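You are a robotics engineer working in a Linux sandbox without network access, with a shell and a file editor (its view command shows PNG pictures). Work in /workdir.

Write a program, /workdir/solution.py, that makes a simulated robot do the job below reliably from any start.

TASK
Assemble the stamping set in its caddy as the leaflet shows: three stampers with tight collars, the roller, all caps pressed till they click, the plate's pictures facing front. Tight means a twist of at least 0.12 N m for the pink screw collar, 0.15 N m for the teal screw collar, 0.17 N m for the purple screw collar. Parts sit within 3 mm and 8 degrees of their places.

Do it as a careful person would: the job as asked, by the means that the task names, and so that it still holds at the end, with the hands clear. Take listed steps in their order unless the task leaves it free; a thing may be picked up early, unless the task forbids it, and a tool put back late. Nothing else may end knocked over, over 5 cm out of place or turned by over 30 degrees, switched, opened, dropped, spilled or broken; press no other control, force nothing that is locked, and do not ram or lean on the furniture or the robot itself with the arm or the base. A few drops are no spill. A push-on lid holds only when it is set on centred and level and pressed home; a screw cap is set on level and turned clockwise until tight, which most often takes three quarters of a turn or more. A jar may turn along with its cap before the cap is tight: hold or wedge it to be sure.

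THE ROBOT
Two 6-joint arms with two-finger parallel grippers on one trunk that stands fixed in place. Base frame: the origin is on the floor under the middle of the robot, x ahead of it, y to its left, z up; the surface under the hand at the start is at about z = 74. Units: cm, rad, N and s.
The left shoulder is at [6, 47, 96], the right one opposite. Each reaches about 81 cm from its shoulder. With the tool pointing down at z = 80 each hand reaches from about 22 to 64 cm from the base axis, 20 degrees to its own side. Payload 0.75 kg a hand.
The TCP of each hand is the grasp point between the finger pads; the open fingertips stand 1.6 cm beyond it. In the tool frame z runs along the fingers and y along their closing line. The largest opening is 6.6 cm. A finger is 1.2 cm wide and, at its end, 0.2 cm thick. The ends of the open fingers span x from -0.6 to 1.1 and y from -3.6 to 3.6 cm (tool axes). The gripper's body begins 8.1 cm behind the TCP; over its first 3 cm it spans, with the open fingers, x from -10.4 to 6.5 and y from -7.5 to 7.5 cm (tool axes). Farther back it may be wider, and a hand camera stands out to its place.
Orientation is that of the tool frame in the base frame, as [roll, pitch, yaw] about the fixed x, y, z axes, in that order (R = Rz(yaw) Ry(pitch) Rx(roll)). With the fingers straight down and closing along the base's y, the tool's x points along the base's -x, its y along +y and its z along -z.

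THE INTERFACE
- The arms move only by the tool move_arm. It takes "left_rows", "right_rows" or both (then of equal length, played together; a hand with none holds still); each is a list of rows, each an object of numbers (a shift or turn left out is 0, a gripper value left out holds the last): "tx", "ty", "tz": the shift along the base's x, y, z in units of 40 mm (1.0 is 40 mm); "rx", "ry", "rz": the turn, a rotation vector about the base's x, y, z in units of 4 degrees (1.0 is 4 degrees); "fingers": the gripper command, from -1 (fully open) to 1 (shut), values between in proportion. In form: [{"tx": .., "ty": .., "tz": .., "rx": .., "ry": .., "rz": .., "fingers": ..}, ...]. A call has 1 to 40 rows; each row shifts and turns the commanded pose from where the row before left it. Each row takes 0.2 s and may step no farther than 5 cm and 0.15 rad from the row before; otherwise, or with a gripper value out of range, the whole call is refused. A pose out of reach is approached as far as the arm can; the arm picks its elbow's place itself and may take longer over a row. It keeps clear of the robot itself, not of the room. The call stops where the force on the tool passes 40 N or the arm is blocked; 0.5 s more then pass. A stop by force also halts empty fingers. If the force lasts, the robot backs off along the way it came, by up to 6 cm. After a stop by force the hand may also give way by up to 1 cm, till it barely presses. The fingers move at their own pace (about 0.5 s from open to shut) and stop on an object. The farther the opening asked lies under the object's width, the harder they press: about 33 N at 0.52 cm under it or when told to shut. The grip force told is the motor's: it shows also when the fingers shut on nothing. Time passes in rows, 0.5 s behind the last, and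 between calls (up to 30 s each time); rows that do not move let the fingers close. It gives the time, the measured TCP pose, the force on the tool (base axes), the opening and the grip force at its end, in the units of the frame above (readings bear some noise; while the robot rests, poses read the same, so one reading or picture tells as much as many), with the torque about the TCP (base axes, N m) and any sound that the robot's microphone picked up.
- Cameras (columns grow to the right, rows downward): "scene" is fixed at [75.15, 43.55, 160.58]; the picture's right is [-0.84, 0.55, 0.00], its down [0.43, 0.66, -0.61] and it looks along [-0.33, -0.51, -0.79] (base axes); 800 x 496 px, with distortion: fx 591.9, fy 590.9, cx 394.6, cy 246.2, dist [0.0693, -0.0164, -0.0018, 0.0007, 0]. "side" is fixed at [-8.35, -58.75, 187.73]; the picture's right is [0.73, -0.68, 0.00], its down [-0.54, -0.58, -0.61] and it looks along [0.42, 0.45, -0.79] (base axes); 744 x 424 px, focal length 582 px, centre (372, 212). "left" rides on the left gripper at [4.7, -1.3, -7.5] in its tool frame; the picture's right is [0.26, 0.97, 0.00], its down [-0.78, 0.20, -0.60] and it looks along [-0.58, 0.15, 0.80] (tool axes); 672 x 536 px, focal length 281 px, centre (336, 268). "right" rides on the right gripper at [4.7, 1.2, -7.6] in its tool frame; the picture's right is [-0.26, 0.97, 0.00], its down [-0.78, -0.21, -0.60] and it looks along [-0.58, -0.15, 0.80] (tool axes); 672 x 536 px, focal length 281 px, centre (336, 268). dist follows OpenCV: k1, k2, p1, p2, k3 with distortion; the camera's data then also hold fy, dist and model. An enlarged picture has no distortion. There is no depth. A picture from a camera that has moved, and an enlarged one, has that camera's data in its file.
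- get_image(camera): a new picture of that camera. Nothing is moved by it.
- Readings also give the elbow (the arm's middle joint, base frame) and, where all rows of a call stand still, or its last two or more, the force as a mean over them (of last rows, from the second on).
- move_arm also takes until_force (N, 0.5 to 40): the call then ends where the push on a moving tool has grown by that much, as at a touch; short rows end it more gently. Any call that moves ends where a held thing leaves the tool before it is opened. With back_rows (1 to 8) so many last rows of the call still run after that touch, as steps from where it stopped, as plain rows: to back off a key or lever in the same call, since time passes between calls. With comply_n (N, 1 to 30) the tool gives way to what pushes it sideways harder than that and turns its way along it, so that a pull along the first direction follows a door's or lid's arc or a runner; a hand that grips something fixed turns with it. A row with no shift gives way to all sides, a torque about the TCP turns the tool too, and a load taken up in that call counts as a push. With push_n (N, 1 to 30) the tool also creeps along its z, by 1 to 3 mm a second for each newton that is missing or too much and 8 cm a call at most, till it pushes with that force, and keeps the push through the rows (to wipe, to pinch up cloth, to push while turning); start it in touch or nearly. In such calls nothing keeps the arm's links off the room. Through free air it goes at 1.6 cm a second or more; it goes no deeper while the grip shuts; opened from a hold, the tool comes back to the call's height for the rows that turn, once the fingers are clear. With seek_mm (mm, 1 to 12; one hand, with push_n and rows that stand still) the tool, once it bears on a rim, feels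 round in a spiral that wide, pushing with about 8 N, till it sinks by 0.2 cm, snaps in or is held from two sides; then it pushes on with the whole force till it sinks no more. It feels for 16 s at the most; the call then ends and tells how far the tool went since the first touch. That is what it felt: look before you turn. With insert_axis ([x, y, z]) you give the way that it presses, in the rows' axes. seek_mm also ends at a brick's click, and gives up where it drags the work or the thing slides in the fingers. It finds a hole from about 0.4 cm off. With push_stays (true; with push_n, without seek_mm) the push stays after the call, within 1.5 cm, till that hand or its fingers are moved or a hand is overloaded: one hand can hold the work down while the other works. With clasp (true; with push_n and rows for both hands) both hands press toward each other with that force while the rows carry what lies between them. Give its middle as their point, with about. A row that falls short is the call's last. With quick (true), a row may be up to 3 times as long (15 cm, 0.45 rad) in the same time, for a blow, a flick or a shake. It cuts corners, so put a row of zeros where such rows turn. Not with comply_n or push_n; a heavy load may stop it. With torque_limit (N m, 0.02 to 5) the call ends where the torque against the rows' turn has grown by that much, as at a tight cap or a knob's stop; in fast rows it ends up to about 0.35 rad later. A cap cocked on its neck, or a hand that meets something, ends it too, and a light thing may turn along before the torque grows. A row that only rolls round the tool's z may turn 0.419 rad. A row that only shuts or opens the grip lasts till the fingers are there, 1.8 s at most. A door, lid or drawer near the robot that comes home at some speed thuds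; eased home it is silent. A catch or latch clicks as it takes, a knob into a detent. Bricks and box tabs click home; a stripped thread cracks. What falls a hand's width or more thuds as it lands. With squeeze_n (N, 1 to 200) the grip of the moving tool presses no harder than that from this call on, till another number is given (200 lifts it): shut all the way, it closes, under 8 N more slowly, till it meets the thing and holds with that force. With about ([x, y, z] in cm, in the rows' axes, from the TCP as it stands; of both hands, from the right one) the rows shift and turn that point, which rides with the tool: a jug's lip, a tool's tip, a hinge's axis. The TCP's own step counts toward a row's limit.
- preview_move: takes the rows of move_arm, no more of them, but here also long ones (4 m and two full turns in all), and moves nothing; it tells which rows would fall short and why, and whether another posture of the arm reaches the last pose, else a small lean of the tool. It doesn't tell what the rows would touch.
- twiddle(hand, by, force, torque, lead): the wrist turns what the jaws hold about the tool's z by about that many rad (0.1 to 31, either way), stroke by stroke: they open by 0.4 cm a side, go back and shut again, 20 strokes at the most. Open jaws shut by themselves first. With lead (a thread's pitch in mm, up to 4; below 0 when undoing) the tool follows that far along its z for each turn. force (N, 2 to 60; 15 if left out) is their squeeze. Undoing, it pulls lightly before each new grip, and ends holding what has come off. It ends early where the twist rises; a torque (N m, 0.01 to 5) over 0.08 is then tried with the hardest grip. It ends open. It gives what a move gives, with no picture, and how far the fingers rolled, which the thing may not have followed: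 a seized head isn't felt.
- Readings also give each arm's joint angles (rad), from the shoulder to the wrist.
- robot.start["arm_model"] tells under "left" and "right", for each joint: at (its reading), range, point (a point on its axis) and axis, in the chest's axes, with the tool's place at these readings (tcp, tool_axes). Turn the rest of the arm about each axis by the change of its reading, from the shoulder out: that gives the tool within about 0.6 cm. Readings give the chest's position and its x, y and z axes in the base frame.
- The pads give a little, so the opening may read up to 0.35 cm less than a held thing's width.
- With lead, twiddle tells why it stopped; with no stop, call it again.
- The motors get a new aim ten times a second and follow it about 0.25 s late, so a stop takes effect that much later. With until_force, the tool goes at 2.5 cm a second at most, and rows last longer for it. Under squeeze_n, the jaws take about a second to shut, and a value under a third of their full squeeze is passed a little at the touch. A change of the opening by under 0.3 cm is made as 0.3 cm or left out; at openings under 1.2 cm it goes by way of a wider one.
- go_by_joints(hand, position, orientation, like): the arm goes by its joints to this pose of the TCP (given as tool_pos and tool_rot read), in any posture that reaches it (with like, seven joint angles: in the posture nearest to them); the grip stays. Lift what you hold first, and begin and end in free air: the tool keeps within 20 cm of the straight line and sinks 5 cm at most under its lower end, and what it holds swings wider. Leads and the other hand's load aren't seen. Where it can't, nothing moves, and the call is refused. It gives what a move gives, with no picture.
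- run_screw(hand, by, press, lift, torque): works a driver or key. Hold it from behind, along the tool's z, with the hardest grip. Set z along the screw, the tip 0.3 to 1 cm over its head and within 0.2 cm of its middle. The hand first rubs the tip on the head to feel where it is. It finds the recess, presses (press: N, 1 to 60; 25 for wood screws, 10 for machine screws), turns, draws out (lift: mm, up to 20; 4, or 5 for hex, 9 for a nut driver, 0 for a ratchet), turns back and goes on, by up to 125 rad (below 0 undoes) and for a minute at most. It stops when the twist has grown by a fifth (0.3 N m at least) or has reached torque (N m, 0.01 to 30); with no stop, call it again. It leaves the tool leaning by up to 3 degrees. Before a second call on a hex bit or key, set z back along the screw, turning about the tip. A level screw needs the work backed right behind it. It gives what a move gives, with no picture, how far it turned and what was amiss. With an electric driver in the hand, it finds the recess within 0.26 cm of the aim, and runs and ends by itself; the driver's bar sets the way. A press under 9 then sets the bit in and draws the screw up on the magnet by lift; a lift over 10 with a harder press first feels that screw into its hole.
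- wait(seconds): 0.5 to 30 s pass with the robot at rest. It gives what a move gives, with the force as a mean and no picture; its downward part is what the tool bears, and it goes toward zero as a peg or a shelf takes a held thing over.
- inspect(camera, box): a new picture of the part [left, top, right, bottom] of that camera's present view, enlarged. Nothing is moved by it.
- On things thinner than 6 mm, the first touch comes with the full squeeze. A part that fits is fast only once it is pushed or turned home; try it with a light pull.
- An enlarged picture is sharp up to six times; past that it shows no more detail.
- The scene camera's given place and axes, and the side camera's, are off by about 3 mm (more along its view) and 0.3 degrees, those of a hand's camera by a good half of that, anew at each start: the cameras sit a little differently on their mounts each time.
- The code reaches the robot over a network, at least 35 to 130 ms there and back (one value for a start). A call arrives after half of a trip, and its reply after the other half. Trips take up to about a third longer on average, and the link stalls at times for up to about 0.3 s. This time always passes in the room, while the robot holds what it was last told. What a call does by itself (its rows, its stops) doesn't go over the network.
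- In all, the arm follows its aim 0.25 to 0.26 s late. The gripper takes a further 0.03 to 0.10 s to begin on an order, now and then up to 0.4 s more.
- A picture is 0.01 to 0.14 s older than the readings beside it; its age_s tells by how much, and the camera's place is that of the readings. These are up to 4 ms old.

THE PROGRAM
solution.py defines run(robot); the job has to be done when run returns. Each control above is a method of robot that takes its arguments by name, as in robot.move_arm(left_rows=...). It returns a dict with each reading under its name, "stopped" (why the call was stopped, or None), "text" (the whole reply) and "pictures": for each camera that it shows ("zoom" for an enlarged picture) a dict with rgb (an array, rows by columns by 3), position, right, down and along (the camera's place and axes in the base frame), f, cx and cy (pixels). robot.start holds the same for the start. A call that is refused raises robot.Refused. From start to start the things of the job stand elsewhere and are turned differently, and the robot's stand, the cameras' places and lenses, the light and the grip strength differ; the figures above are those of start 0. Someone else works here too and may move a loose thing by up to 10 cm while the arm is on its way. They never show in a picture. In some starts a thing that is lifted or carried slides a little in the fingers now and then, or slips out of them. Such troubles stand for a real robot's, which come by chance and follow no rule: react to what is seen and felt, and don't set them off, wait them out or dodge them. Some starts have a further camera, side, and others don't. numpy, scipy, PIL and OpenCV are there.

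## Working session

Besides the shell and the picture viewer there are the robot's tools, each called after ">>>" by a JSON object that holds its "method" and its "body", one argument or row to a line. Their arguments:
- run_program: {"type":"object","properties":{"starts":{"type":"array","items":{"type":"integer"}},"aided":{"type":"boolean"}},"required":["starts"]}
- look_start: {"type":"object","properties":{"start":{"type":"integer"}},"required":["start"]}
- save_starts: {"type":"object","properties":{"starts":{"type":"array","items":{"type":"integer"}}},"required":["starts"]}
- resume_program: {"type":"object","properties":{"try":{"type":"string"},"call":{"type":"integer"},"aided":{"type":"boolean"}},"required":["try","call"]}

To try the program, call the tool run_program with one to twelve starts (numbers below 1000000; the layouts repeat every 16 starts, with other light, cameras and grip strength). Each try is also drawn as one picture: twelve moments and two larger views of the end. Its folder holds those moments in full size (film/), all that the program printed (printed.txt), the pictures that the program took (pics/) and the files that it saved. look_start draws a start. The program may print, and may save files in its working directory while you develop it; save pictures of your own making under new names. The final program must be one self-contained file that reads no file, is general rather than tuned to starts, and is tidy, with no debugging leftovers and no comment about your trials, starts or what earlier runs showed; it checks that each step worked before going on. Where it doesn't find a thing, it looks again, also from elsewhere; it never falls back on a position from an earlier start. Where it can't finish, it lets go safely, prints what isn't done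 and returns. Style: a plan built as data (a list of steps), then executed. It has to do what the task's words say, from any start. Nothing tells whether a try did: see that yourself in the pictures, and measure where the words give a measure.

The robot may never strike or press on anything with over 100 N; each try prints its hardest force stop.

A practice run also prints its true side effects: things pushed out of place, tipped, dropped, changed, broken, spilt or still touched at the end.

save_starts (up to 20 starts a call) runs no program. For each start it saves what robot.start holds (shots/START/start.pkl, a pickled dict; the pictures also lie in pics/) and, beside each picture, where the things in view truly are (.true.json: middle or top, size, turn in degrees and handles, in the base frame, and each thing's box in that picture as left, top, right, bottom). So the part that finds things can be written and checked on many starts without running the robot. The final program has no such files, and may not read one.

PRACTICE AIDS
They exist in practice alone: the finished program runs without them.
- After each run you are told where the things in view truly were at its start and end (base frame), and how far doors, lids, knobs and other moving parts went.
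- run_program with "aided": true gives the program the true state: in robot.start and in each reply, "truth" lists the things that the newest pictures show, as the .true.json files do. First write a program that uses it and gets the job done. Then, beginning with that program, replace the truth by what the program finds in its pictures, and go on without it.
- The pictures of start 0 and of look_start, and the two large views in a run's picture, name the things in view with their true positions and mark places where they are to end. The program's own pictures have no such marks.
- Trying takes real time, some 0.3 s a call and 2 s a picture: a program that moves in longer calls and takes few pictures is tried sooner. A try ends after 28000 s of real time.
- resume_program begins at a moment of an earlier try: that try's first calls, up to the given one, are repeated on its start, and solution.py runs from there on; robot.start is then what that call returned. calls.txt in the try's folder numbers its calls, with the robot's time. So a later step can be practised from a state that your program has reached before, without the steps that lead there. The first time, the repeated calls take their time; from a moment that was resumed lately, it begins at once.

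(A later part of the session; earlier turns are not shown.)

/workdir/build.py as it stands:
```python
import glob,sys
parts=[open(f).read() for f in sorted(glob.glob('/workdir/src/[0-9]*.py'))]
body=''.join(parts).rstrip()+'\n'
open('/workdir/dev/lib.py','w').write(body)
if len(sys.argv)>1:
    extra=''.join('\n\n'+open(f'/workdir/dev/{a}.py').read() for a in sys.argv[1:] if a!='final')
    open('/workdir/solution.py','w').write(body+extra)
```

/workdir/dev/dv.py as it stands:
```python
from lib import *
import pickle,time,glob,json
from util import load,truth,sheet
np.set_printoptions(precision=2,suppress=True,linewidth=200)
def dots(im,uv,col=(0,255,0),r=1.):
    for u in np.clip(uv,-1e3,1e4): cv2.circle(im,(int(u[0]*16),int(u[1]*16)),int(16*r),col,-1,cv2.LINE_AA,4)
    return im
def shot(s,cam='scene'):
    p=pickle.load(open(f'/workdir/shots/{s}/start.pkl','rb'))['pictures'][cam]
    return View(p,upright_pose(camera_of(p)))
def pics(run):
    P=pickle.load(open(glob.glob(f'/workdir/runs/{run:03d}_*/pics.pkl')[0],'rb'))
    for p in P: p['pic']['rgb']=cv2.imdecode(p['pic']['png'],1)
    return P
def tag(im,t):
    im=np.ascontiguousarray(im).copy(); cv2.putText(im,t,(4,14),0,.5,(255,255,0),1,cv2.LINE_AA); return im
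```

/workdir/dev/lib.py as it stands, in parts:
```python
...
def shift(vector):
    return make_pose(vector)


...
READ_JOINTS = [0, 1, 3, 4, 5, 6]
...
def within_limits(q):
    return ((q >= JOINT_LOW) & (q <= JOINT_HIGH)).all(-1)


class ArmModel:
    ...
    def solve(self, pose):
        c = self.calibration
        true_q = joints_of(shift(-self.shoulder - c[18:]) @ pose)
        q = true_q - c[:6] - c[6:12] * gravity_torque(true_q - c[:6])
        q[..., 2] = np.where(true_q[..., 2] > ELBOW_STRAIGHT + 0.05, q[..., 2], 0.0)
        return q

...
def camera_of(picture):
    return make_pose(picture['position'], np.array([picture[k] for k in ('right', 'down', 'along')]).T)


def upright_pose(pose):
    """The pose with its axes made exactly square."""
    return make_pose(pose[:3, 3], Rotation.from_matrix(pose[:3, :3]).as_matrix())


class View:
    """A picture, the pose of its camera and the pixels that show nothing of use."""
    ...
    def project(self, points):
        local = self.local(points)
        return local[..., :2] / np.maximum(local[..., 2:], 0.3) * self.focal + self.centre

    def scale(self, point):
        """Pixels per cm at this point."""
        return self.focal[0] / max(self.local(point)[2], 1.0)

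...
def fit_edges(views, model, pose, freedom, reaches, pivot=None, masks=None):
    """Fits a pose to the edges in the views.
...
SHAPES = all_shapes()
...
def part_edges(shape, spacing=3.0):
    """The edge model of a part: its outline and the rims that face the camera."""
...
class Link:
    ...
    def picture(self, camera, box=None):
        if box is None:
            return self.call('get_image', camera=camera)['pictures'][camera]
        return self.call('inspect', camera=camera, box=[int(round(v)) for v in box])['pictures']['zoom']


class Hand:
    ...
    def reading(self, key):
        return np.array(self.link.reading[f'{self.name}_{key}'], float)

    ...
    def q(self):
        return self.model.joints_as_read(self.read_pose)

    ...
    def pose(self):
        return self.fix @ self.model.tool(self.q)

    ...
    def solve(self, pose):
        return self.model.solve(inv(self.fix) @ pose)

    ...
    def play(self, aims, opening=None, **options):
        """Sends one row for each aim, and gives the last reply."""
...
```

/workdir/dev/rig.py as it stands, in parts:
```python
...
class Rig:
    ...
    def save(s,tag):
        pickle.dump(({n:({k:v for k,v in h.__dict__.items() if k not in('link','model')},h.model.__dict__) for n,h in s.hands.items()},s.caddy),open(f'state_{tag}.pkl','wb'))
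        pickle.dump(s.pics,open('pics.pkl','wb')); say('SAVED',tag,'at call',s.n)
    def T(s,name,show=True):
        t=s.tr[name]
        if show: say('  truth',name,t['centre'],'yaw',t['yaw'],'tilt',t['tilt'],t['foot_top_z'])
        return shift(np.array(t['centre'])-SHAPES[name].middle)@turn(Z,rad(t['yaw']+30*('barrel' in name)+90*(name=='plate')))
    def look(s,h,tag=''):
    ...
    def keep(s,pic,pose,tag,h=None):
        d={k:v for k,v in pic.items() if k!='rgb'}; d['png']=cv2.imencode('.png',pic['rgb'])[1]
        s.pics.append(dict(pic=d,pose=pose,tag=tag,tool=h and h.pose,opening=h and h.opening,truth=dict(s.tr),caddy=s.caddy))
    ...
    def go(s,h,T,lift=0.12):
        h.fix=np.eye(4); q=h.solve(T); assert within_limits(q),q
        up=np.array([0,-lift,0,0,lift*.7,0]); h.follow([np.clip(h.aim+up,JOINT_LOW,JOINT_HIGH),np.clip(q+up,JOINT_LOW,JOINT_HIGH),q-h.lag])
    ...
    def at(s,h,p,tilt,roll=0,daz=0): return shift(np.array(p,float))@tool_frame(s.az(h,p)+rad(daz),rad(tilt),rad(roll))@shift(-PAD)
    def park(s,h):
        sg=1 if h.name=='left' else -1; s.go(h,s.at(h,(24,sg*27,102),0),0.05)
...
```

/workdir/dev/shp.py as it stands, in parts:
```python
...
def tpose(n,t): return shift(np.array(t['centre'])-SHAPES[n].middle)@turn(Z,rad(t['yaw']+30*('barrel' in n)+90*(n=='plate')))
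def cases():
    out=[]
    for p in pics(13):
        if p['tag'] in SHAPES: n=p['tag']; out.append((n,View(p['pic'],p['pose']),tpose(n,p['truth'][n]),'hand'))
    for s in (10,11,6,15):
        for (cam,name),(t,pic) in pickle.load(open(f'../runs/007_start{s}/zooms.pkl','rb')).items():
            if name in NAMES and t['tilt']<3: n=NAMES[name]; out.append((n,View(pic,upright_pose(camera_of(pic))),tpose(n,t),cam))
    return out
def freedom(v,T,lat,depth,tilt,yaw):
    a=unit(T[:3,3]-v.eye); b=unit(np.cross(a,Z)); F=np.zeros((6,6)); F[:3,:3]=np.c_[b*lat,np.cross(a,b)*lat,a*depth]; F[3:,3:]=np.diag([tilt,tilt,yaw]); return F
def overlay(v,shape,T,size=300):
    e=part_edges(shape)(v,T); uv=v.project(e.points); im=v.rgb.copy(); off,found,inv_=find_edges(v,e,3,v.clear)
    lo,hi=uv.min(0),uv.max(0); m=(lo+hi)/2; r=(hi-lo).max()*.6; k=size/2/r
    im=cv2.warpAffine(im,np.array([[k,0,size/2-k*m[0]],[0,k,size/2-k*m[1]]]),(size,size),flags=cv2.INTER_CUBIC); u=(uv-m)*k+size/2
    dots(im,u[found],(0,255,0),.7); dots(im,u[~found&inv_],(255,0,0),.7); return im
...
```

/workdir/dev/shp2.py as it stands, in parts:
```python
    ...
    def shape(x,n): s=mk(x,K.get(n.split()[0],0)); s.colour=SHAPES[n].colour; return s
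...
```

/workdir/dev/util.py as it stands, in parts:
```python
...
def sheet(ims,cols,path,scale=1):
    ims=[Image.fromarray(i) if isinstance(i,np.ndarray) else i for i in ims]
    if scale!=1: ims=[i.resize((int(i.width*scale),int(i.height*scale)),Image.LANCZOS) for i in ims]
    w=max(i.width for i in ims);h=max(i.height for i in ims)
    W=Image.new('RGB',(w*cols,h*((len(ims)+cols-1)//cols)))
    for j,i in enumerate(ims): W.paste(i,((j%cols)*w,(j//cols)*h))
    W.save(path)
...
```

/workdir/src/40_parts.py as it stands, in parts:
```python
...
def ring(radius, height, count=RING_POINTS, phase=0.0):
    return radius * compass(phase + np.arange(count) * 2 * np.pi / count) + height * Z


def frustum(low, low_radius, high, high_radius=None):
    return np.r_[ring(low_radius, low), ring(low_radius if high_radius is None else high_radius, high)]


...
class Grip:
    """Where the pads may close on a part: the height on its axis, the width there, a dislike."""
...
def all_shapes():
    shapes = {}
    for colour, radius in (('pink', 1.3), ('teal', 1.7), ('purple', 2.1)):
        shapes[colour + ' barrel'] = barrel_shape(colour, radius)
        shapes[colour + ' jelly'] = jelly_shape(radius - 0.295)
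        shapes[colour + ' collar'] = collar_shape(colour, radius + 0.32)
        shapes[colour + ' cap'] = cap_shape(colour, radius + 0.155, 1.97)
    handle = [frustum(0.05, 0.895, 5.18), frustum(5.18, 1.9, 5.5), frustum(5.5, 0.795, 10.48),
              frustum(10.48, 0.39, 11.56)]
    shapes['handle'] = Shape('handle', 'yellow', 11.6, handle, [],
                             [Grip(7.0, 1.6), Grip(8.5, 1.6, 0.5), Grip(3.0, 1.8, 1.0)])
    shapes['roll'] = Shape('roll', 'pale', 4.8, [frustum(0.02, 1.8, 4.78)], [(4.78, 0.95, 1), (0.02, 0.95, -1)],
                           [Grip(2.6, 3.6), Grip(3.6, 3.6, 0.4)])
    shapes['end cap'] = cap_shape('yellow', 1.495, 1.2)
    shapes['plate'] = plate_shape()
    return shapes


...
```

View /workdir/tmp/a.png

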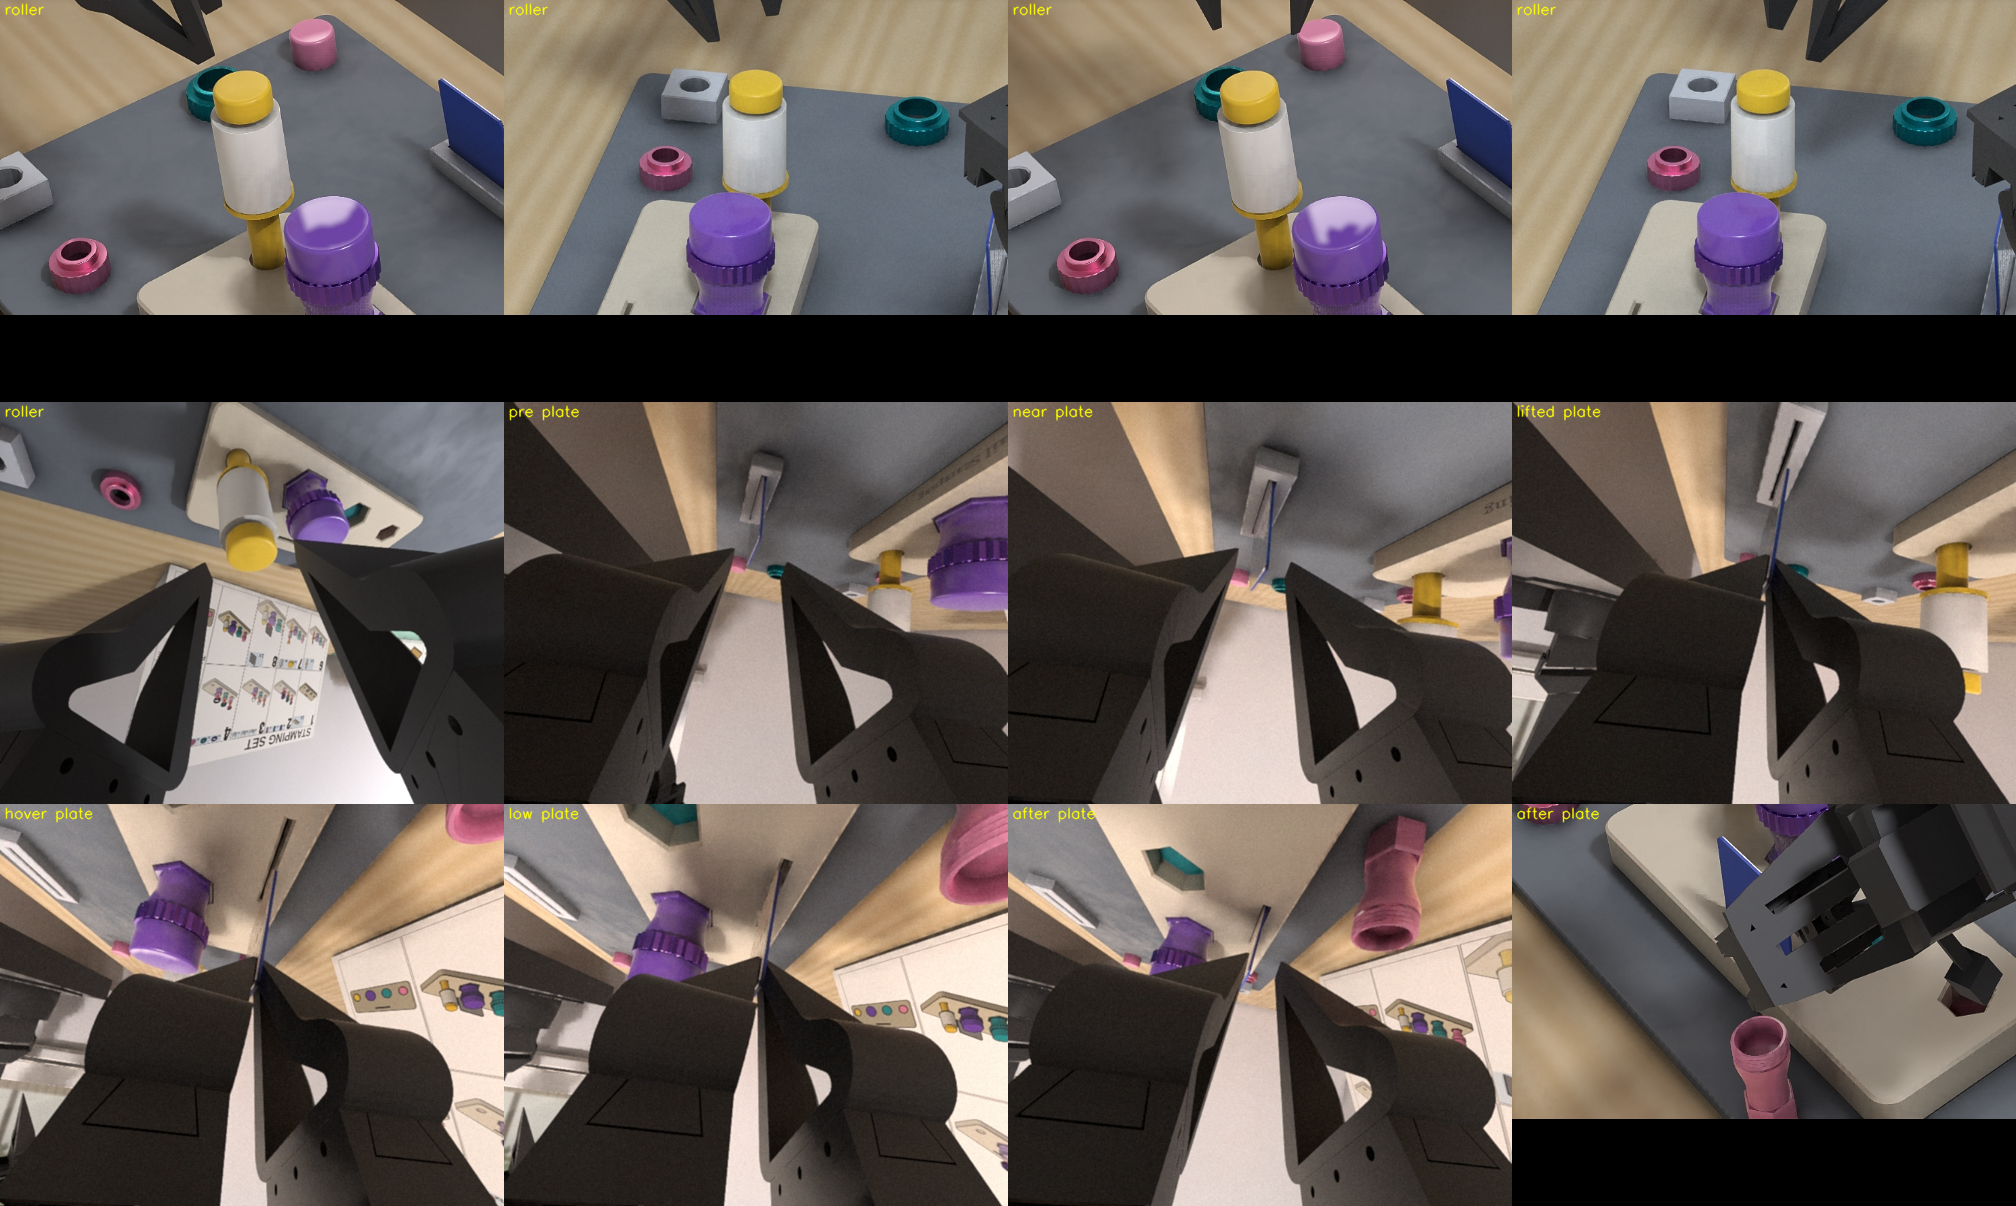

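```bash
cd /workdir/dev; cat > an7.py <<'EOF'
from shp import *
P=[p for p in pics(19) if p['tag']=='roller']+[p for p in pics(17) if p['tag'] in('after handle','after roll') and p['tool'] is None]
ims=[]
for p in P[1:2]+P[4:]:
    v=View(p['pic'],p['pose']); T=tpose('handle',p['truth']['handle']); 
    sc=v.scale(T[:3,3]); n='end cap' if p['tag']=='roller' else 'handle'; T1=tpose(n,p['truth'][n])
    if p['tag']=='after roll': n='roll'; T1=tpose(n,p['truth'][n])
    f=fit_edges([v],part_edges(SHAPES[n]),T1,freedom(v,T1,.4,.1,.003,.03),(.6*sc,.4*sc,.2*sc,.1*sc,3,3)); d=shift(f.pose[:3,3]-T1[:3,3]); print(d[:3,3],f.support)
    im=v.rgb.copy()
    for m,c in(('handle',(255,0,0)),('roll',(0,255,0)),('end cap',(0,0,255))): dots(im,v.project(part_edges(SHAPES[m])(v,d@tpose(m,p['truth'][m])).points),c,.6)
    u=v.project(T[:3,3]+6*Z); r=5.5*sc; k=330/r
    ims.append(cv2.warpAffine(im,np.array([[k,0,220-k*u[0]],[0,k,330-k*u[1]]]),(440,660),flags=cv2.INTER_CUBIC))
sheet(ims,4,'../tmp/a.png')
EOF
python an7.py
```

```text
[ 0.17 -0.3   0.55] 0.6395348837209303
[-0.06  0.19  0.07] 1.0
[-0.21 -0.15  0.3 ] 0.8202247191011236
[-0.02  0.05  0.06] 0.9735449735449735
```

View /workdir/tmp/a.png

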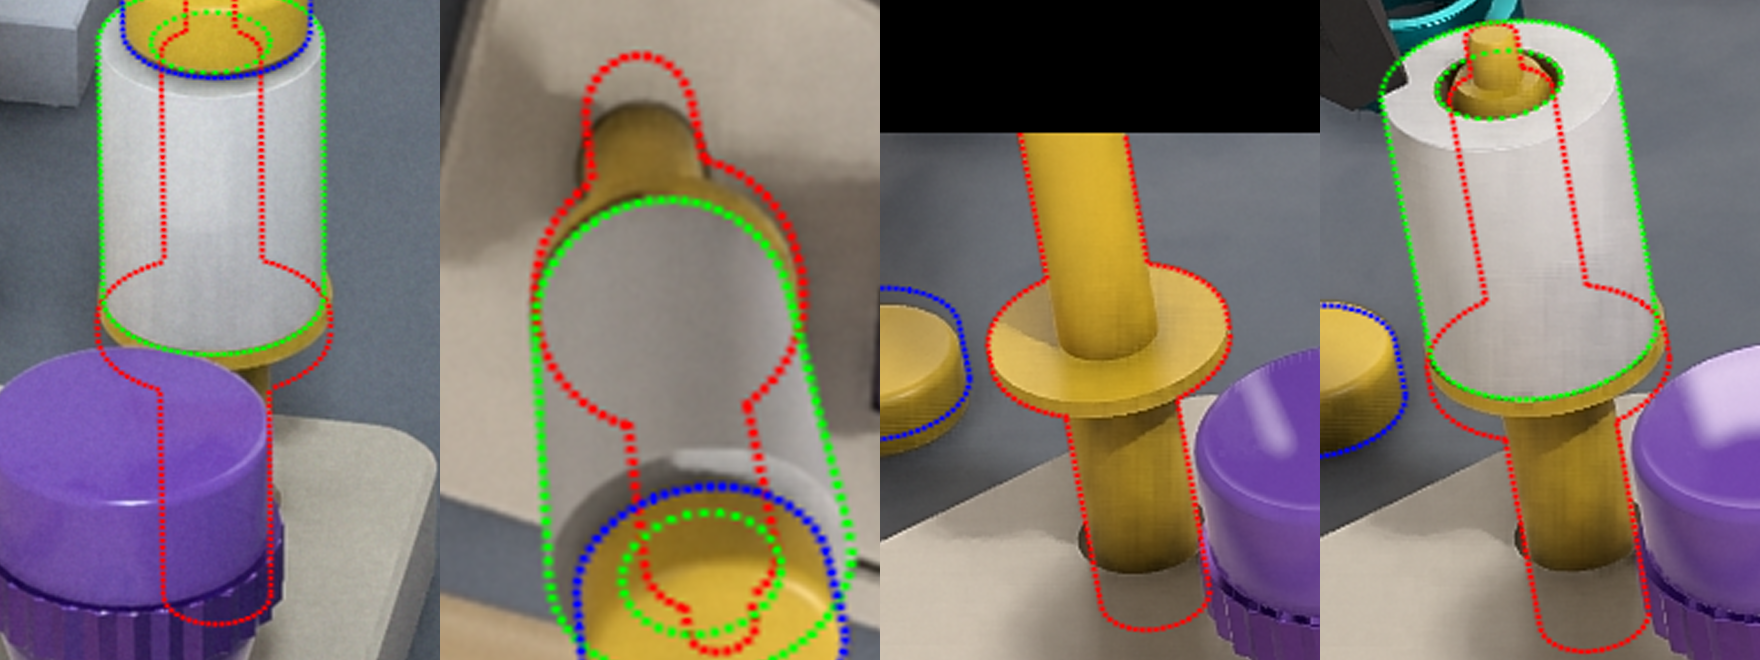

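```bash
cd /workdir/dev; cat > an7.py <<'EOF'
from shp import *
C=[(v,T,cam) for n,v,T,cam in cases() if n=='handle']+[(View(p['pic'],p['pose']),tpose('handle',p['truth']['handle']),p['tag']) for p in pics(17) if p['tag'] in('pre handle','hover handle','after handle') and p['tool'] is not None]
ims=[]
for v,T,cam in C:
    sc=v.scale(T[:3,3]); f=fit_edges([v],part_edges(SHAPES['handle']),T,freedom(v,T,.4,.1,.003,.03),(.6*sc,.4*sc,.2*sc,.1*sc,3,3)); print(cam,f.pose[:3,3]-T[:3,3],f.support)
    ims.append(tag(overlay(v,SHAPES['handle'],f.pose,480),cam))
sheet(ims[:8],4,'../tmp/a.png')
EOF
python an7.py
```

```text
scene [-0.46 -0.13  0.23] 0.7814207650273224
side [ 0.    0.13 -0.02] 0.13157894736842105
scene [ 0.31 -0.21 -0.03] 0.7933333333333333
side [ 0.07 -0.04  0.08] 0.8100558659217877
scene [-0.18 -0.36  0.41] 0.7045454545454546
side [ 0.01  0.12 -0.14] 0.8057553956834532
pre handle [0.12 0.2  0.15] 0.8507462686567164
hover handle [0.01 0.16 0.01] 0.4911504424778761
after handle [0.07 0.3  0.15] 0.7756410256410257
```

View /workdir/tmp/a.png

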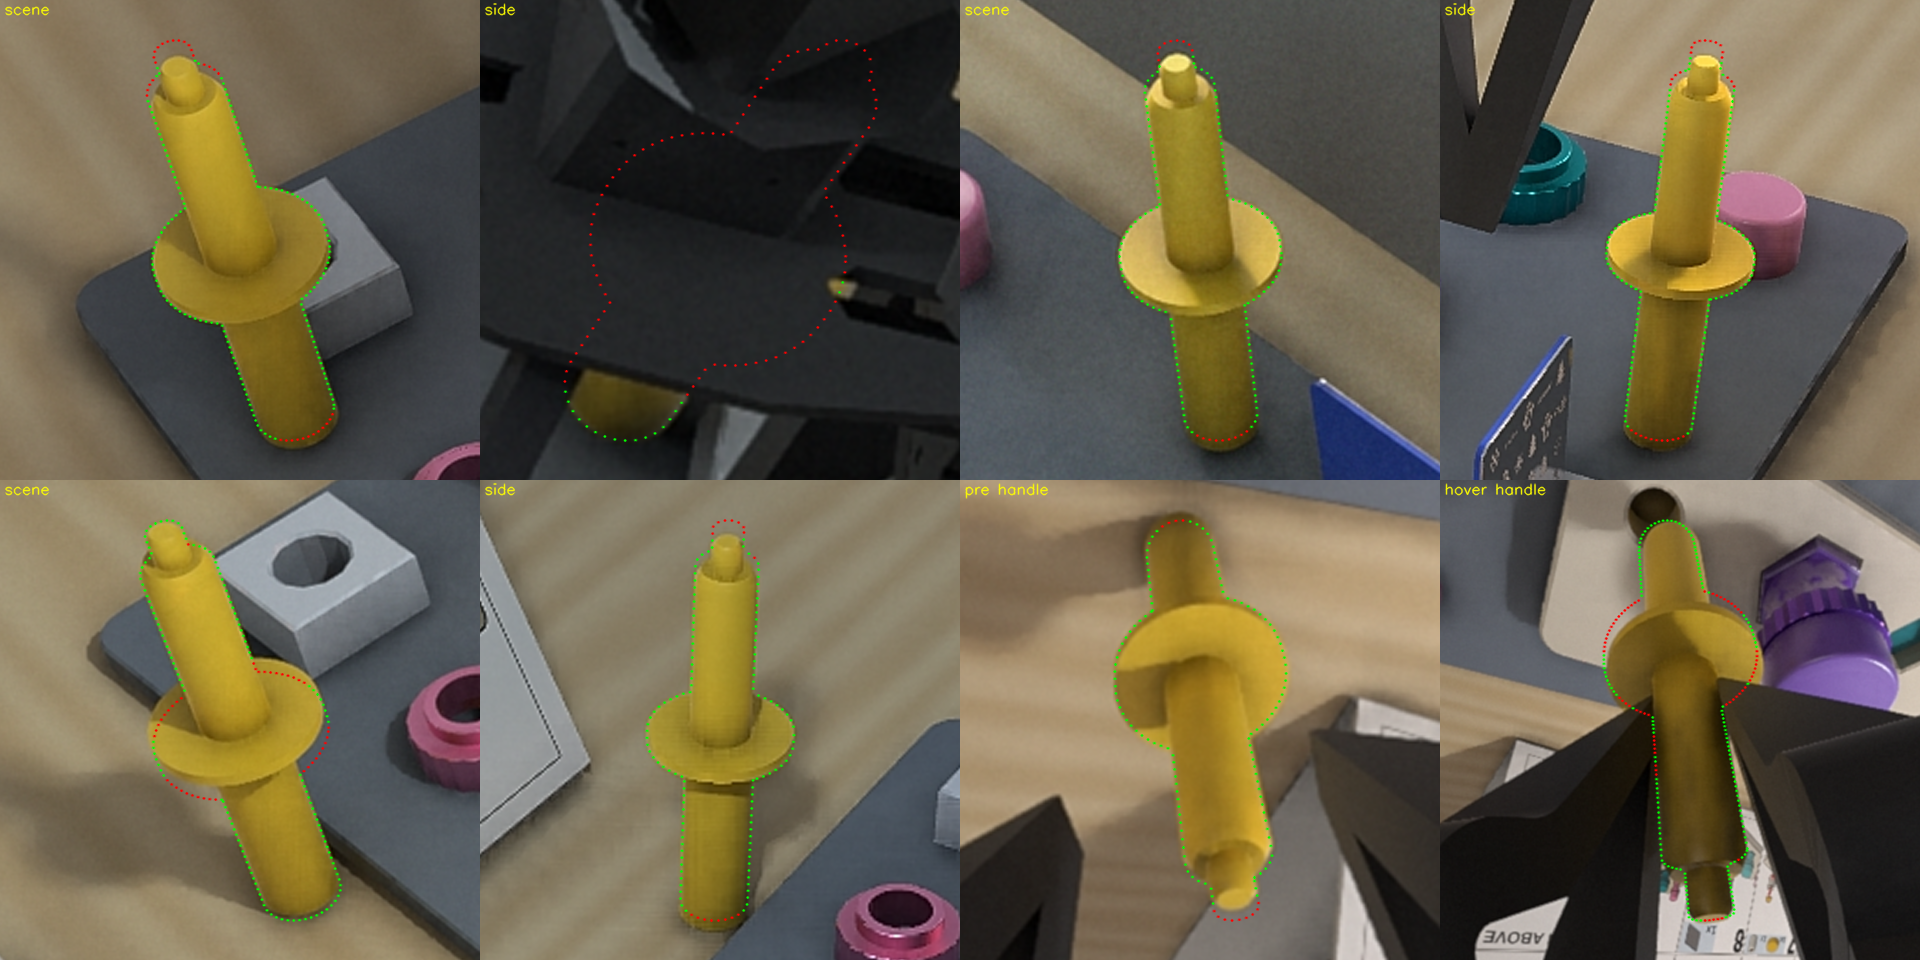

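```bash
cd /workdir && python - <<'EOF'
p='src/40_parts.py'; s=open(p).read()
s=s.replace("""    handle = [frustum(0.05, 0.895, 5.18), frustum(5.18, 1.9, 5.5), frustum(5.5, 0.795, 10.48),
              frustum(10.48, 0.39, 11.56)]""","""    handle = [np.r_[ring(0.75, 0.0), frustum(0.15, 0.895, 5.6)], frustum(5.6, 1.9, 5.9),
              np.r_[frustum(5.9, 0.795, 10.55), ring(0.6, 10.75)], frustum(10.75, 0.39, 11.56)]""")
s=s.replace("[Grip(7.0, 1.6), Grip(8.5, 1.6, 0.5), Grip(3.0, 1.8, 1.0)]","[Grip(7.4, 1.6), Grip(8.6, 1.6, 0.5), Grip(3.4, 1.8, 1.0)]")
open(p,'w').write(s)
EOF
cat > dev/m10.py <<'EOF'
def run(robot):
    s=Rig(robot); L,R=s.hands['left'],s.hands['right']; fr=[]; c=s.caddy[:3,3]
    s.park(R); s.park(L)
    for cam in ('scene','side'):
        if cam not in robot.start['pictures']: continue
        pic=s.link.picture(cam); v=View(pic,upright_pose(camera_of(pic))); s.keep(pic,v.pose,cam)
        for x in (-17,6):
            for y in (-26,0,26):
                u=v.project(np.array([c+[x+a,y+b,z] for a in(-14,14) for b in(-16,16) for z in(-3.2,2)])); H,W=pic['rgb'].shape[:2]
                box=np.r_[np.maximum(u.min(0),0),np.minimum(u.max(0),[W,H])]
                if (box[2:]-box[:2]).min()>20: s.keep(s.link.picture(cam,box),v.pose,cam+' tile')
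    rng=np.random.default_rng(1)
    for h in (L,R):
        sg=1 if h.name=='left' else -1
        for i,(d,t,r,daz) in enumerate((((-12,10,20),10,0,0),((-6,6,14),25,-40*sg,10*sg),((-8,12,13),10,50*sg,0),((-2,2,13),35,0,-20*sg),((-8,16,13),0,-80*sg,0),((-10,0,13),20,40*sg,0),
             ((-8,22,24),15,-30*sg,0),((2,24,22),35,0,0),((-16,24,22),0,60*sg,0),((-16,2,24),10,0,0))):
            T=s.at(h,c+np.array(d)*[1,sg,1],t,r,daz)
            if not within_limits(h.solve(T)): continue
            s.go(h,T,0.03); s.look(h,'cal' if i<6 else 'wide')
            if i in(1,2,3,6,8):
                a=h.aim.copy(); sgn=rng.choice([-1,1],6)
                for k in (1,-1,1):
                    b=a+k*sgn*.035; h.play([(h.aim+b)/2,b,b]); fr.append((h.name,i,k*sgn,h.aim.copy(),h.q.copy(),h.reading('joint angles')[READ_JOINTS]))
        s.park(h)
    pickle.dump(fr,open('fr.pkl','wb')); s.save('survey')
EOF
python build.py rig m10
```

```text
(no output)
```

>>> {"method": "run_program", "body": {
  "starts": [16,21,25,26,28,31],
  "aided": true
}}

```text
start 16: the program crashed; ended at 84 s after 70 calls; force stops 0; side effects: none; picture: runs/020_start16/film.png
truly, at the start (base frame, cm): pink stamper barrel middle [60.6, 13.7, 77.4], turned 76.0 degrees; small jelly head middle [37.6, 31.9, 74.9], turned 161.0 degrees; teal stamper barrel middle [65.4, 3.9, 76.6], turned -69.0 degrees; medium jelly head middle [35.2, 5.4, 76.0], turned -17.0 degrees; purple stamper barrel middle [36.9, 21.2, 77.4], turned 19.0 degrees; large jelly head middle [44.8, 18.8, 76.0], turned -59.0 degrees; roller handle middle [64.6, -21.8, 79.8], turned 109.0 degrees; refill roll middle [51.7, -29.2, 77.2], turned -90.0 degrees; winter picture plate middle [37.4, -11.5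, 77.8], turned -90.0 degrees; pink screw collar middle [59.0, -21.0, 75.6], turned -90.0 degrees; pink dust cap middle [37.3, -29.5, 75.8], turned -90.0 degrees; teal screw collar middle [44.5, -29.5, 75.6], turned -90.0 degrees; teal dust cap middle [37.0, -1.5, 75.8], turned -145.0 degrees; purple screw collar middle [44.5, -21.2, 75.6], turned -90.0 degrees; purple dust cap middle [36.3, 11.6, 75.8], turned -37.0 degrees; yellow end cap middle [51.7, -21.2, 75.4], turned -90.0 degrees
truly, at the end (base frame, cm): pink stamper barrel middle [60.6, 13.7, 77.4], turned 76.0 degrees; small jelly head middle [37.6, 31.9, 74.9], turned 161.0 degrees; teal stamper barrel middle [65.4, 3.9, 76.6], turned -69.0 degrees; medium jelly head middle [35.2, 5.4, 76.0], turned -17.0 degrees; purple stamper barrel middle [36.9, 21.2, 77.4], turned 19.0 degrees; large jelly head middle [44.8, 18.8, 76.0], turned -59.0 degrees; roller handle middle [64.6, -21.8, 79.8], turned 109.0 degrees; refill roll middle [51.7, -29.2, 77.2], turned -90.0 degrees; winter picture plate middle [37.4, -11.5, 77.8], turned -90.0 degrees; pink screw collar middle [59.0, -21.0, 75.6], turned -90.0 degrees; pink dust cap middle [37.3, -29.5, 75.8], turned -90.0 degrees; teal screw collar middle [44.5, -29.5, 75.6], turned -90.0 degrees; teal dust cap middle [37.0, -1.5, 75.8], turned -145.0 degrees; purple screw collar middle [44.5, -21.2, 75.6], turned -90.0 degrees; purple dust cap middle [36.3, 11.6, 75.8], turned -37.0 degrees; yellow end cap middle [51.7, -21.2, 75.4], turned -90.0 degrees
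Traceback (most recent call last):
  File "solution.py", line 711, in call
    reply = getattr(self.robot, control)(**arguments)
Refused: row 1 steps farther than a row can; nothing moved

The above exception was the direct cause of the following exception:

Traceback (most recent call last):
  File "solution.py", line 962, in run
    b=a+k*sgn*.035; h.play([(h.aim+b)/2,b,b]); fr.append((h.name,i,k*sgn,h.aim.copy(),h.q.copy(),h.reading('joint angles')[READ_JOINTS]))
                    ~~~~~~^^^^^^^^^^^^^^^^^^^
  File "solution.py", line 781, in play
    reply = self.link.call('move_arm', **{self.name + '_rows': rows}, **options)
  File "solution.py", line 849, in counted
    s.n+=1; r=call(c,**k)
              ~~~~^^^^^^^
  File "solution.py", line 713, in call
    raise Trouble(f'{control} was refused: {refusal}') from refusal
<run_path>.Trouble: move_arm was refused: row 1 steps farther than a row can; nothing moved

start 21: the program ran to its end; ended at 110 s after 90 calls; force stops 0; side effects: none; picture: runs/020_start21/film.png
truly, at the start (base frame, cm): pink stamper barrel middle [56.5, 14.0, 75.2], turned 112.0 degrees; small jelly head middle [38.9, 16.7, 76.0], turned -84.0 degrees; teal stamper barrel middle [56.2, 0.2, 75.6], turned 90.0 degrees; medium jelly head middle [34.5, 22.9, 76.0], turned 22.0 degrees; purple stamper barrel middle [41.0, 28.8, 77.4], turned -13.0 degrees; large jelly head middle [27.8, 19.2, 76.0], turned -146.0 degrees; roller handle middle [59.4, -32.4, 75.9], turned 111.0 degrees; refill roll middle [43.6, -28.8, 77.2], turned 37.0 degrees; winter picture plate middle [27.4, -11.5, 77.8], turned -90.0 degrees; pink screw collar middle [49.6, -23.0, 75.6], turned -40.0 degrees; pink dust cap middle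 [27.3, -29.5, 75.8], turned -90.0 degrees; teal screw collar middle [35.4, -29.9, 75.6], turned 141.0 degrees; teal dust cap middle [27.9, -4.6, 75.8], turned -24.0 degrees; purple screw collar middle [34.5, -21.2, 75.6], turned -90.0 degrees; purple dust cap middle [29.1, 4.4, 75.8], turned 59.0 degrees; yellow end cap middle [41.7, -21.2, 75.4], turned -90.0 degrees
truly, at the end (base frame, cm): pink stamper barrel middle [56.5, 14.0, 75.2], turned 112.0 degrees; small jelly head middle [38.9, 16.7, 76.0], turned -84.0 degrees; teal stamper barrel middle [56.2, 0.2, 75.6], turned 90.0 degrees; medium jelly head middle [34.5, 22.9, 76.0], turned 22.0 degrees; purple stamper barrel middle [41.0, 28.8, 77.4], turned -13.0 degrees; large jelly head middle [27.8, 19.2, 76.0], turned -146.0 degrees; roller handle middle [59.4, -32.4, 75.9], turned 111.0 degrees; refill roll middle [43.6, -28.8, 77.2], turned 37.0 degrees; winter picture plate middle [27.4, -11.5, 77.8], turned -90.0 degrees; pink screw collar middle [49.6, -23.0, 75.6], turned -40.0 degrees; pink dust cap middle [27.3, -29.5, 75.8], turned -90.0 degrees; teal screw collar middle [35.4, -29.9, 75.6], turned 141.0 degrees; teal dust cap middle [27.9, -4.6, 75.8], turned -24.0 degrees; purple screw collar middle [34.5, -21.2, 75.6], turned -90.0 degrees; purple dust cap middle [29.1, 4.4, 75.8], turned 59.0 degrees; yellow end cap middle [41.7, -21.2, 75.4], turned -90.0 degrees

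start 25: the program ran to its end; ended at 113 s after 88 calls; force stops 0; side effects: none; picture: runs/020_start25/film.png
truly, at the start (base frame, cm): pink stamper barrel middle [51.1, 17.3, 77.4], turned 67.0 degrees; small jelly head middle [30.0, -10.6, 76.0], turned -83.0 degrees; teal stamper barrel middle [62.3, 24.3, 76.6], turned -156.0 degrees; medium jelly head middle [28.1, 28.1, 75.2], turned 107.0 degrees; purple stamper barrel middle [37.7, 26.6, 77.0], turned 172.0 degrees; large jelly head middle [45.9, 17.8, 76.0], turned -168.0 degrees; roller handle middle [55.3, -45.0, 75.9], turned 171.0 degrees; refill roll middle [46.7, -34.2, 77.2], turned -90.0 degrees; winter picture plate middle [32.4, -16.5, 77.8], turned -90.0 degrees; pink screw collar middle [54.0, -26.0, 75.6], turned -90.0 degrees; pink dust cap middle [32.3, -34.5, 75.8], turned -90.0 degrees; teal screw collar middle [39.5, -34.5, 75.6], turned -90.0 degrees; teal dust cap middle [32.6, -5.0, 75.8], turned -176.0 degrees; purple screw collar middle [38.4, -24.2, 75.6], turned 102.0 degrees; purple dust cap middle [32.7, 5.0, 75.8], turned -90.0 degrees; yellow end cap middle [48.3, -24.7, 75.4], turned -52.0 degrees
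truly, at the end (base frame, cm): pink stamper barrel middle [51.1, 17.3, 77.4], turned 67.0 degrees; small jelly head middle [30.0, -10.6, 76.0], turned -83.0 degrees; teal stamper barrel middle [62.3, 24.3, 76.6], turned -156.0 degrees; medium jelly head middle [28.1, 28.1, 75.2], turned 107.0 degrees; purple stamper barrel middle [37.7, 26.6, 77.0], turned 172.0 degrees; large jelly head middle [45.9, 17.8, 76.0], turned -168.0 degrees; roller handle middle [55.3, -45.0, 75.9], turned 171.0 degrees; refill roll middle [46.7, -34.2, 77.2], turned -90.0 degrees; winter picture plate middle [32.4, -16.5, 77.8], turned -90.0 degrees; pink screw collar middle [54.0, -26.0, 75.6], turned -90.0 degrees; pink dust cap middle [32.3, -34.5, 75.8], turned -90.0 degrees; teal screw collar middle [39.5, -34.5, 75.6], turned -90.0 degrees; teal dust cap middle [32.6, -5.0, 75.8], turned -176.0 degrees; purple screw collar middle [38.4, -24.2, 75.6], turned 102.0 degrees; purple dust cap middle [32.7, 5.0, 75.8], turned -90.0 degrees; yellow end cap middle [48.3, -24.7, 75.4], turned -52.0 degrees

start 26: the program ran to its end; ended at 110 s after 90 calls; force stops 0; side effects: none; picture: runs/020_start26/film.png
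truly, at the start (base frame, cm): pink stamper barrel middle [54.7, 23.8, 76.6], turned -31.0 degrees; small jelly head middle [27.6, 23.2, 76.0], turned -139.0 degrees; teal stamper barrel middle [58.7, 0.7, 75.6], turned -111.0 degrees; medium jelly head middle [42.0, 21.3, 76.0], turned 24.0 degrees; purple stamper barrel middle [28.4, 35.0, 76.0], turned 3.0 degrees; large jelly head middle [35.1, 15.6, 76.0], turned -171.0 degrees; roller handle middle [50.9, -26.4, 80.6], turned -65.0 degrees; refill roll middle [40.4, -30.8, 77.2], turned 106.0 degrees; winter picture plate middle [27.4, -11.5, 77.8], turned -90.0 degrees; pink screw collar middle [49.0, -21.0, 75.6], turned -90.0 degrees; pink dust cap middle [27.3, -29.5, 75.8], turned -90.0 degrees; teal screw collar middle [34.5, -29.5, 75.6], turned -90.0 degrees; teal dust cap middle [28.0, -4.6, 75.8], turned 23.0 degrees; purple screw collar middle [34.5, -21.2, 75.6], turned -90.0 degrees; purple dust cap middle [27.7, 10.0, 75.8], turned -90.0 degrees; yellow end cap middle [41.7, -21.2, 75.4], turned -90.0 degrees
truly, at the end (base frame, cm): pink stamper barrel middle [54.7, 23.8, 76.6], turned -31.0 degrees; small jelly head middle [27.6, 23.2, 76.0], turned -139.0 degrees; teal stamper barrel middle [58.7, 0.7, 75.6], turned -111.0 degrees; medium jelly head middle [42.0, 21.3, 76.0], turned 24.0 degrees; purple stamper barrel middle [28.4, 35.0, 76.0], turned 3.0 degrees; large jelly head middle [35.1, 15.6, 76.0], turned -171.0 degrees; roller handle middle [50.9, -26.4, 80.6], turned -65.0 degrees; refill roll middle [40.4, -30.8, 77.2], turned 106.0 degrees; winter picture plate middle [27.4, -11.5, 77.8], turned -90.0 degrees; pink screw collar middle [49.0, -21.0, 75.6], turned -90.0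 degrees; pink dust cap middle [27.3, -29.5, 75.8], turned -90.0 degrees; teal screw collar middle [34.5, -29.5, 75.6], turned -90.0 degrees; teal dust cap middle [28.0, -4.6, 75.8], turned 23.0 degrees; purple screw collar middle [34.5, -21.2, 75.6], turned -90.0 degrees; purple dust cap middle [27.7, 10.0, 75.8], turned -90.0 degrees; yellow end cap middle [41.7, -21.2, 75.4], turned -90.0 degrees

start 28: the program crashed; ended at 80 s after 70 calls; force stops 0; side effects: none; picture: runs/020_start28/film.png
truly, at the start (base frame, cm): pink stamper barrel middle [65.3, 19.3, 76.6], turned 155.0 degrees; small jelly head middle [45.5, 11.3, 76.0], turned -48.0 degrees; teal stamper barrel middle [66.3, 3.5, 75.6], turned 100.0 degrees; medium jelly head middle [34.7, 23.2, 76.0], turned 101.0 degrees; purple stamper barrel middle [43.0, 18.9, 77.4], turned -127.0 degrees; large jelly head middle [51.1, 24.1, 76.0], turned 99.0 degrees; roller handle middle [66.8, -33.5, 79.8], turned -13.0 degrees; refill roll middle [51.7, -29.2, 77.2], turned -90.0 degrees; winter picture plate middle [37.4, -11.5, 77.8], turned -90.0 degrees; pink screw collar middle [59.0, -21.0, 75.6], turned -90.0 degrees; pink dust cap middle [37.3, -29.5, 75.8], turned -90.0 degrees; teal screw collar middle [44.5, -29.5, 75.6], turned -90.0 degrees; teal dust cap middle [35.6, -1.2, 75.8], turned -42.0 degrees; purple screw collar middle [44.5, -21.2, 75.6], turned -90.0 degrees; purple dust cap middle [37.7, 10.0, 75.8], turned -90.0 degrees; yellow end cap middle [51.7, -21.2, 75.4], turned -90.0 degrees
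truly, at the end (base frame, cm): pink stamper barrel middle [65.3, 19.3, 76.6], turned 155.0 degrees; small jelly head middle [45.5, 11.3, 76.0], turned -48.0 degrees; teal stamper barrel middle [66.3, 3.5, 75.6], turned 100.0 degrees; medium jelly head middle [34.7, 23.2, 76.0], turned 101.0 degrees; purple stamper barrel middle [43.0, 18.9, 77.4], turned -127.0 degrees; large jelly head middle [51.1, 24.1, 76.0], turned 99.0 degrees; roller handle middle [66.8, -33.5, 79.8], turned -13.0 degrees; refill roll middle [51.7, -29.2, 77.2], turned -90.0 degrees; winter picture plate middle [37.4, -11.5, 77.8], turned -90.0 degrees; pink screw collar middle [59.0, -21.0, 75.6], turned -90.0 degrees; pink dust cap middle [37.3, -29.5, 75.8], turned -90.0 degrees; teal screw collar middle [44.5, -29.5, 75.6], turned -90.0 degrees; teal dust cap middle [35.6, -1.2, 75.8], turned -42.0 degrees; purple screw collar middle [44.5, -21.2, 75.6], turned -90.0 degrees; purple dust cap middle [37.7, 10.0, 75.8], turned -90.0 degrees; yellow end cap middle [51.7, -21.2, 75.4], turned -90.0 degrees
Traceback (most recent call last):
  File "solution.py", line 711, in call
    reply = getattr(self.robot, control)(**arguments)
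Refused: row 1 steps farther than a row can; nothing moved

The above exception was the direct cause of the following exception:

Traceback (most recent call last):
  File "solution.py", line 962, in run
    b=a+k*sgn*.035; h.play([(h.aim+b)/2,b,b]); fr.append((h.name,i,k*sgn,h.aim.copy(),h.q.copy(),h.reading('joint angles')[READ_JOINTS]))
                    ~~~~~~^^^^^^^^^^^^^^^^^^^
  File "solution.py", line 781, in play
    reply = self.link.call('move_arm', **{self.name + '_rows': rows}, **options)
  File "solution.py", line 849, in counted
    s.n+=1; r=call(c,**k)
              ~~~~^^^^^^^
  File "solution.py", line 713, in call
    raise Trouble(f'{control} was refused: {refusal}') from refusal
<run_path>.Trouble: move_arm was refused: row 1 steps farther than a row can; nothing moved

start 31: the program ran to its end; ended at 110 s after 88 calls; force stops 0; side effects: none; picture: runs/020_start31/film.png
truly, at the start (base frame, cm): pink stamper barrel middle [52.4, 13.3, 77.4], turned -50.0 degrees; small jelly head middle [39.8, 4.0, 76.0], turned -9.0 degrees; teal stamper barrel middle [68.2, 22.1, 76.6], turned -85.0 degrees; medium jelly head middle [35.0, 26.9, 75.3], turned -177.0 degrees; purple stamper barrel middle [33.4, 17.6, 77.4], turned -167.0 degrees; large jelly head middle [46.6, 16.9, 76.0], turned 149.0 degrees; roller handle middle [59.8, -27.8, 79.8], turned -90.0 degrees; refill roll middle [46.7, -34.2, 77.2], turned -90.0 degrees; winter picture plate middle [32.4, -16.5, 77.8], turned -90.0 degrees; pink screw collar middle [54.3, -27.7, 75.6], turned 96.0 degrees; pink dust cap middle [32.3, -34.5, 75.8], turned -90.0 degrees; teal screw collar middle [39.5, -34.5, 75.6], turned -90.0 degrees; teal dust cap middle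 [31.2, -0.6, 75.8], turned -10.0 degrees; purple screw collar middle [38.5, -25.9, 75.6], turned 117.0 degrees; purple dust cap middle [32.7, 5.0, 75.8], turned -90.0 degrees; yellow end cap middle [46.7, -26.2, 75.4], turned -90.0 degrees
truly, at the end (base frame, cm): pink stamper barrel middle [52.4, 13.3, 77.4], turned -50.0 degrees; small jelly head middle [39.8, 4.0, 76.0], turned -9.0 degrees; teal stamper barrel middle [68.2, 22.1, 76.6], turned -85.0 degrees; medium jelly head middle [35.0, 26.9, 75.3], turned -177.0 degrees; purple stamper barrel middle [33.4, 17.6, 77.4], turned -167.0 degrees; large jelly head middle [46.6, 16.9, 76.0], turned 149.0 degrees; roller handle middle [59.8, -27.8, 79.8], turned -90.0 degrees; refill roll middle [46.7, -34.2, 77.2], turned -90.0 degrees; winter picture plate middle [32.4, -16.5, 77.8], turned -90.0 degrees; pink screw collar middle [54.3, -27.7, 75.6], turned 96.0 degrees; pink dust cap middle [32.3, -34.5, 75.8], turned -90.0 degrees; teal screw collar middle [39.5, -34.5, 75.6], turned -90.0 degrees; teal dust cap middle [31.2, -0.6, 75.8], turned -10.0 degrees; purple screw collar middle [38.5, -25.9, 75.6], turned 117.0 degrees; purple dust cap middle [32.7, 5.0, 75.8], turned -90.0 degrees; yellow end cap middle [46.7, -26.2, 75.4], turned -90.0 degrees
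```

```bash
cd /workdir; ls runs | tail -7; cat runs/020_*/log.txt | cut -c1-150 | head -40; nproc
```

```text
019_start1
020_start16
020_start21
020_start25
020_start26
020_start28
020_start31
look left cal 0.94 287 [0.37 0.01 0.59] [1.91 0.85 0.72]
look left cal 0.97 247 [-0.31  0.06 -0.05] [-0.2   0.05 -0.18]
look right cal 0.98 288 [ 0.14 -0.33 -0.04] [0.17 0.77 0.49]
look left cal 0.96 294 [0.25 0.17 0.21] [ 2.72 -1.76 -2.72]
look left cal 0.95 246 [-0.23 -0.11  0.04] [-0.19  0.29 -0.05]
look left cal 0.92 253 [ 0.12  0.19 -0.02] [-0.2  -0.26  0.12]
look right cal 0.92 295 [-0.    0.5   0.33] [-0.86  0.16 -3.74]
SAVED survey at call 90
look left cal 0.88 297 [ 0.57 -0.62  0.48] [ 2.29  0.01 -0.41]
look left cal 0.97 254 [-0.14  0.74 -0.16] [-0.51 -0.24 -0.54]
look right cal 0.99 289 [ 0.12 -0.3   0.23] [0.46 0.21 0.78]
look right cal 0.98 241 [-0.21 -0.03  0.07] [0.1  0.18 0.22]
SAVED survey at call 88
look left cal 0.92 285 [ 0.03 -0.46  0.42] [-0.8   0.95  2.01]
look left cal 0.96 254 [-0.2   0.35 -0.1 ] [-0.11  0.03 -0.14]
look left cal 0.98 132 [-0.1   0.13 -0.13] [-0.09  0.   -0.1 ]
look right cal 0.95 281 [-0.29 -0.05  0.44] [1.77 1.71 1.11]
look right cal 0.97 265 [ 0.05 -0.47 -0.13] [ 0.09 -0.05  0.02]
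SAVED survey at call 90
look left cal 0.97 294 [ 0.65  0.57 -0.03] [ 0.13  1.09 -2.14]
look left cal 0.97 246 [-0.23  0.12  0.03] [-0.12  0.09 -0.04]
look right cal 0.98 289 [ 0.07 -0.42  0.09] [1.65 1.19 0.22]
look left cal 0.97 290 [-0.28 -0.52 -0.5 ] [ 1.25 -3.92 -4.4 ]
look left cal 0.95 256 [ 0.1   0.29 -0.06] [-0.27 -0.12 -0.09]
look right cal 0.99 285 [ 0.48 -0.92  0.42] [-1.51  3.98 -1.03]
look right cal 0.98 243 [-0.11  0.26  0.16] [0.38 0.44 0.17]
SAVED survey at call 88
2
```

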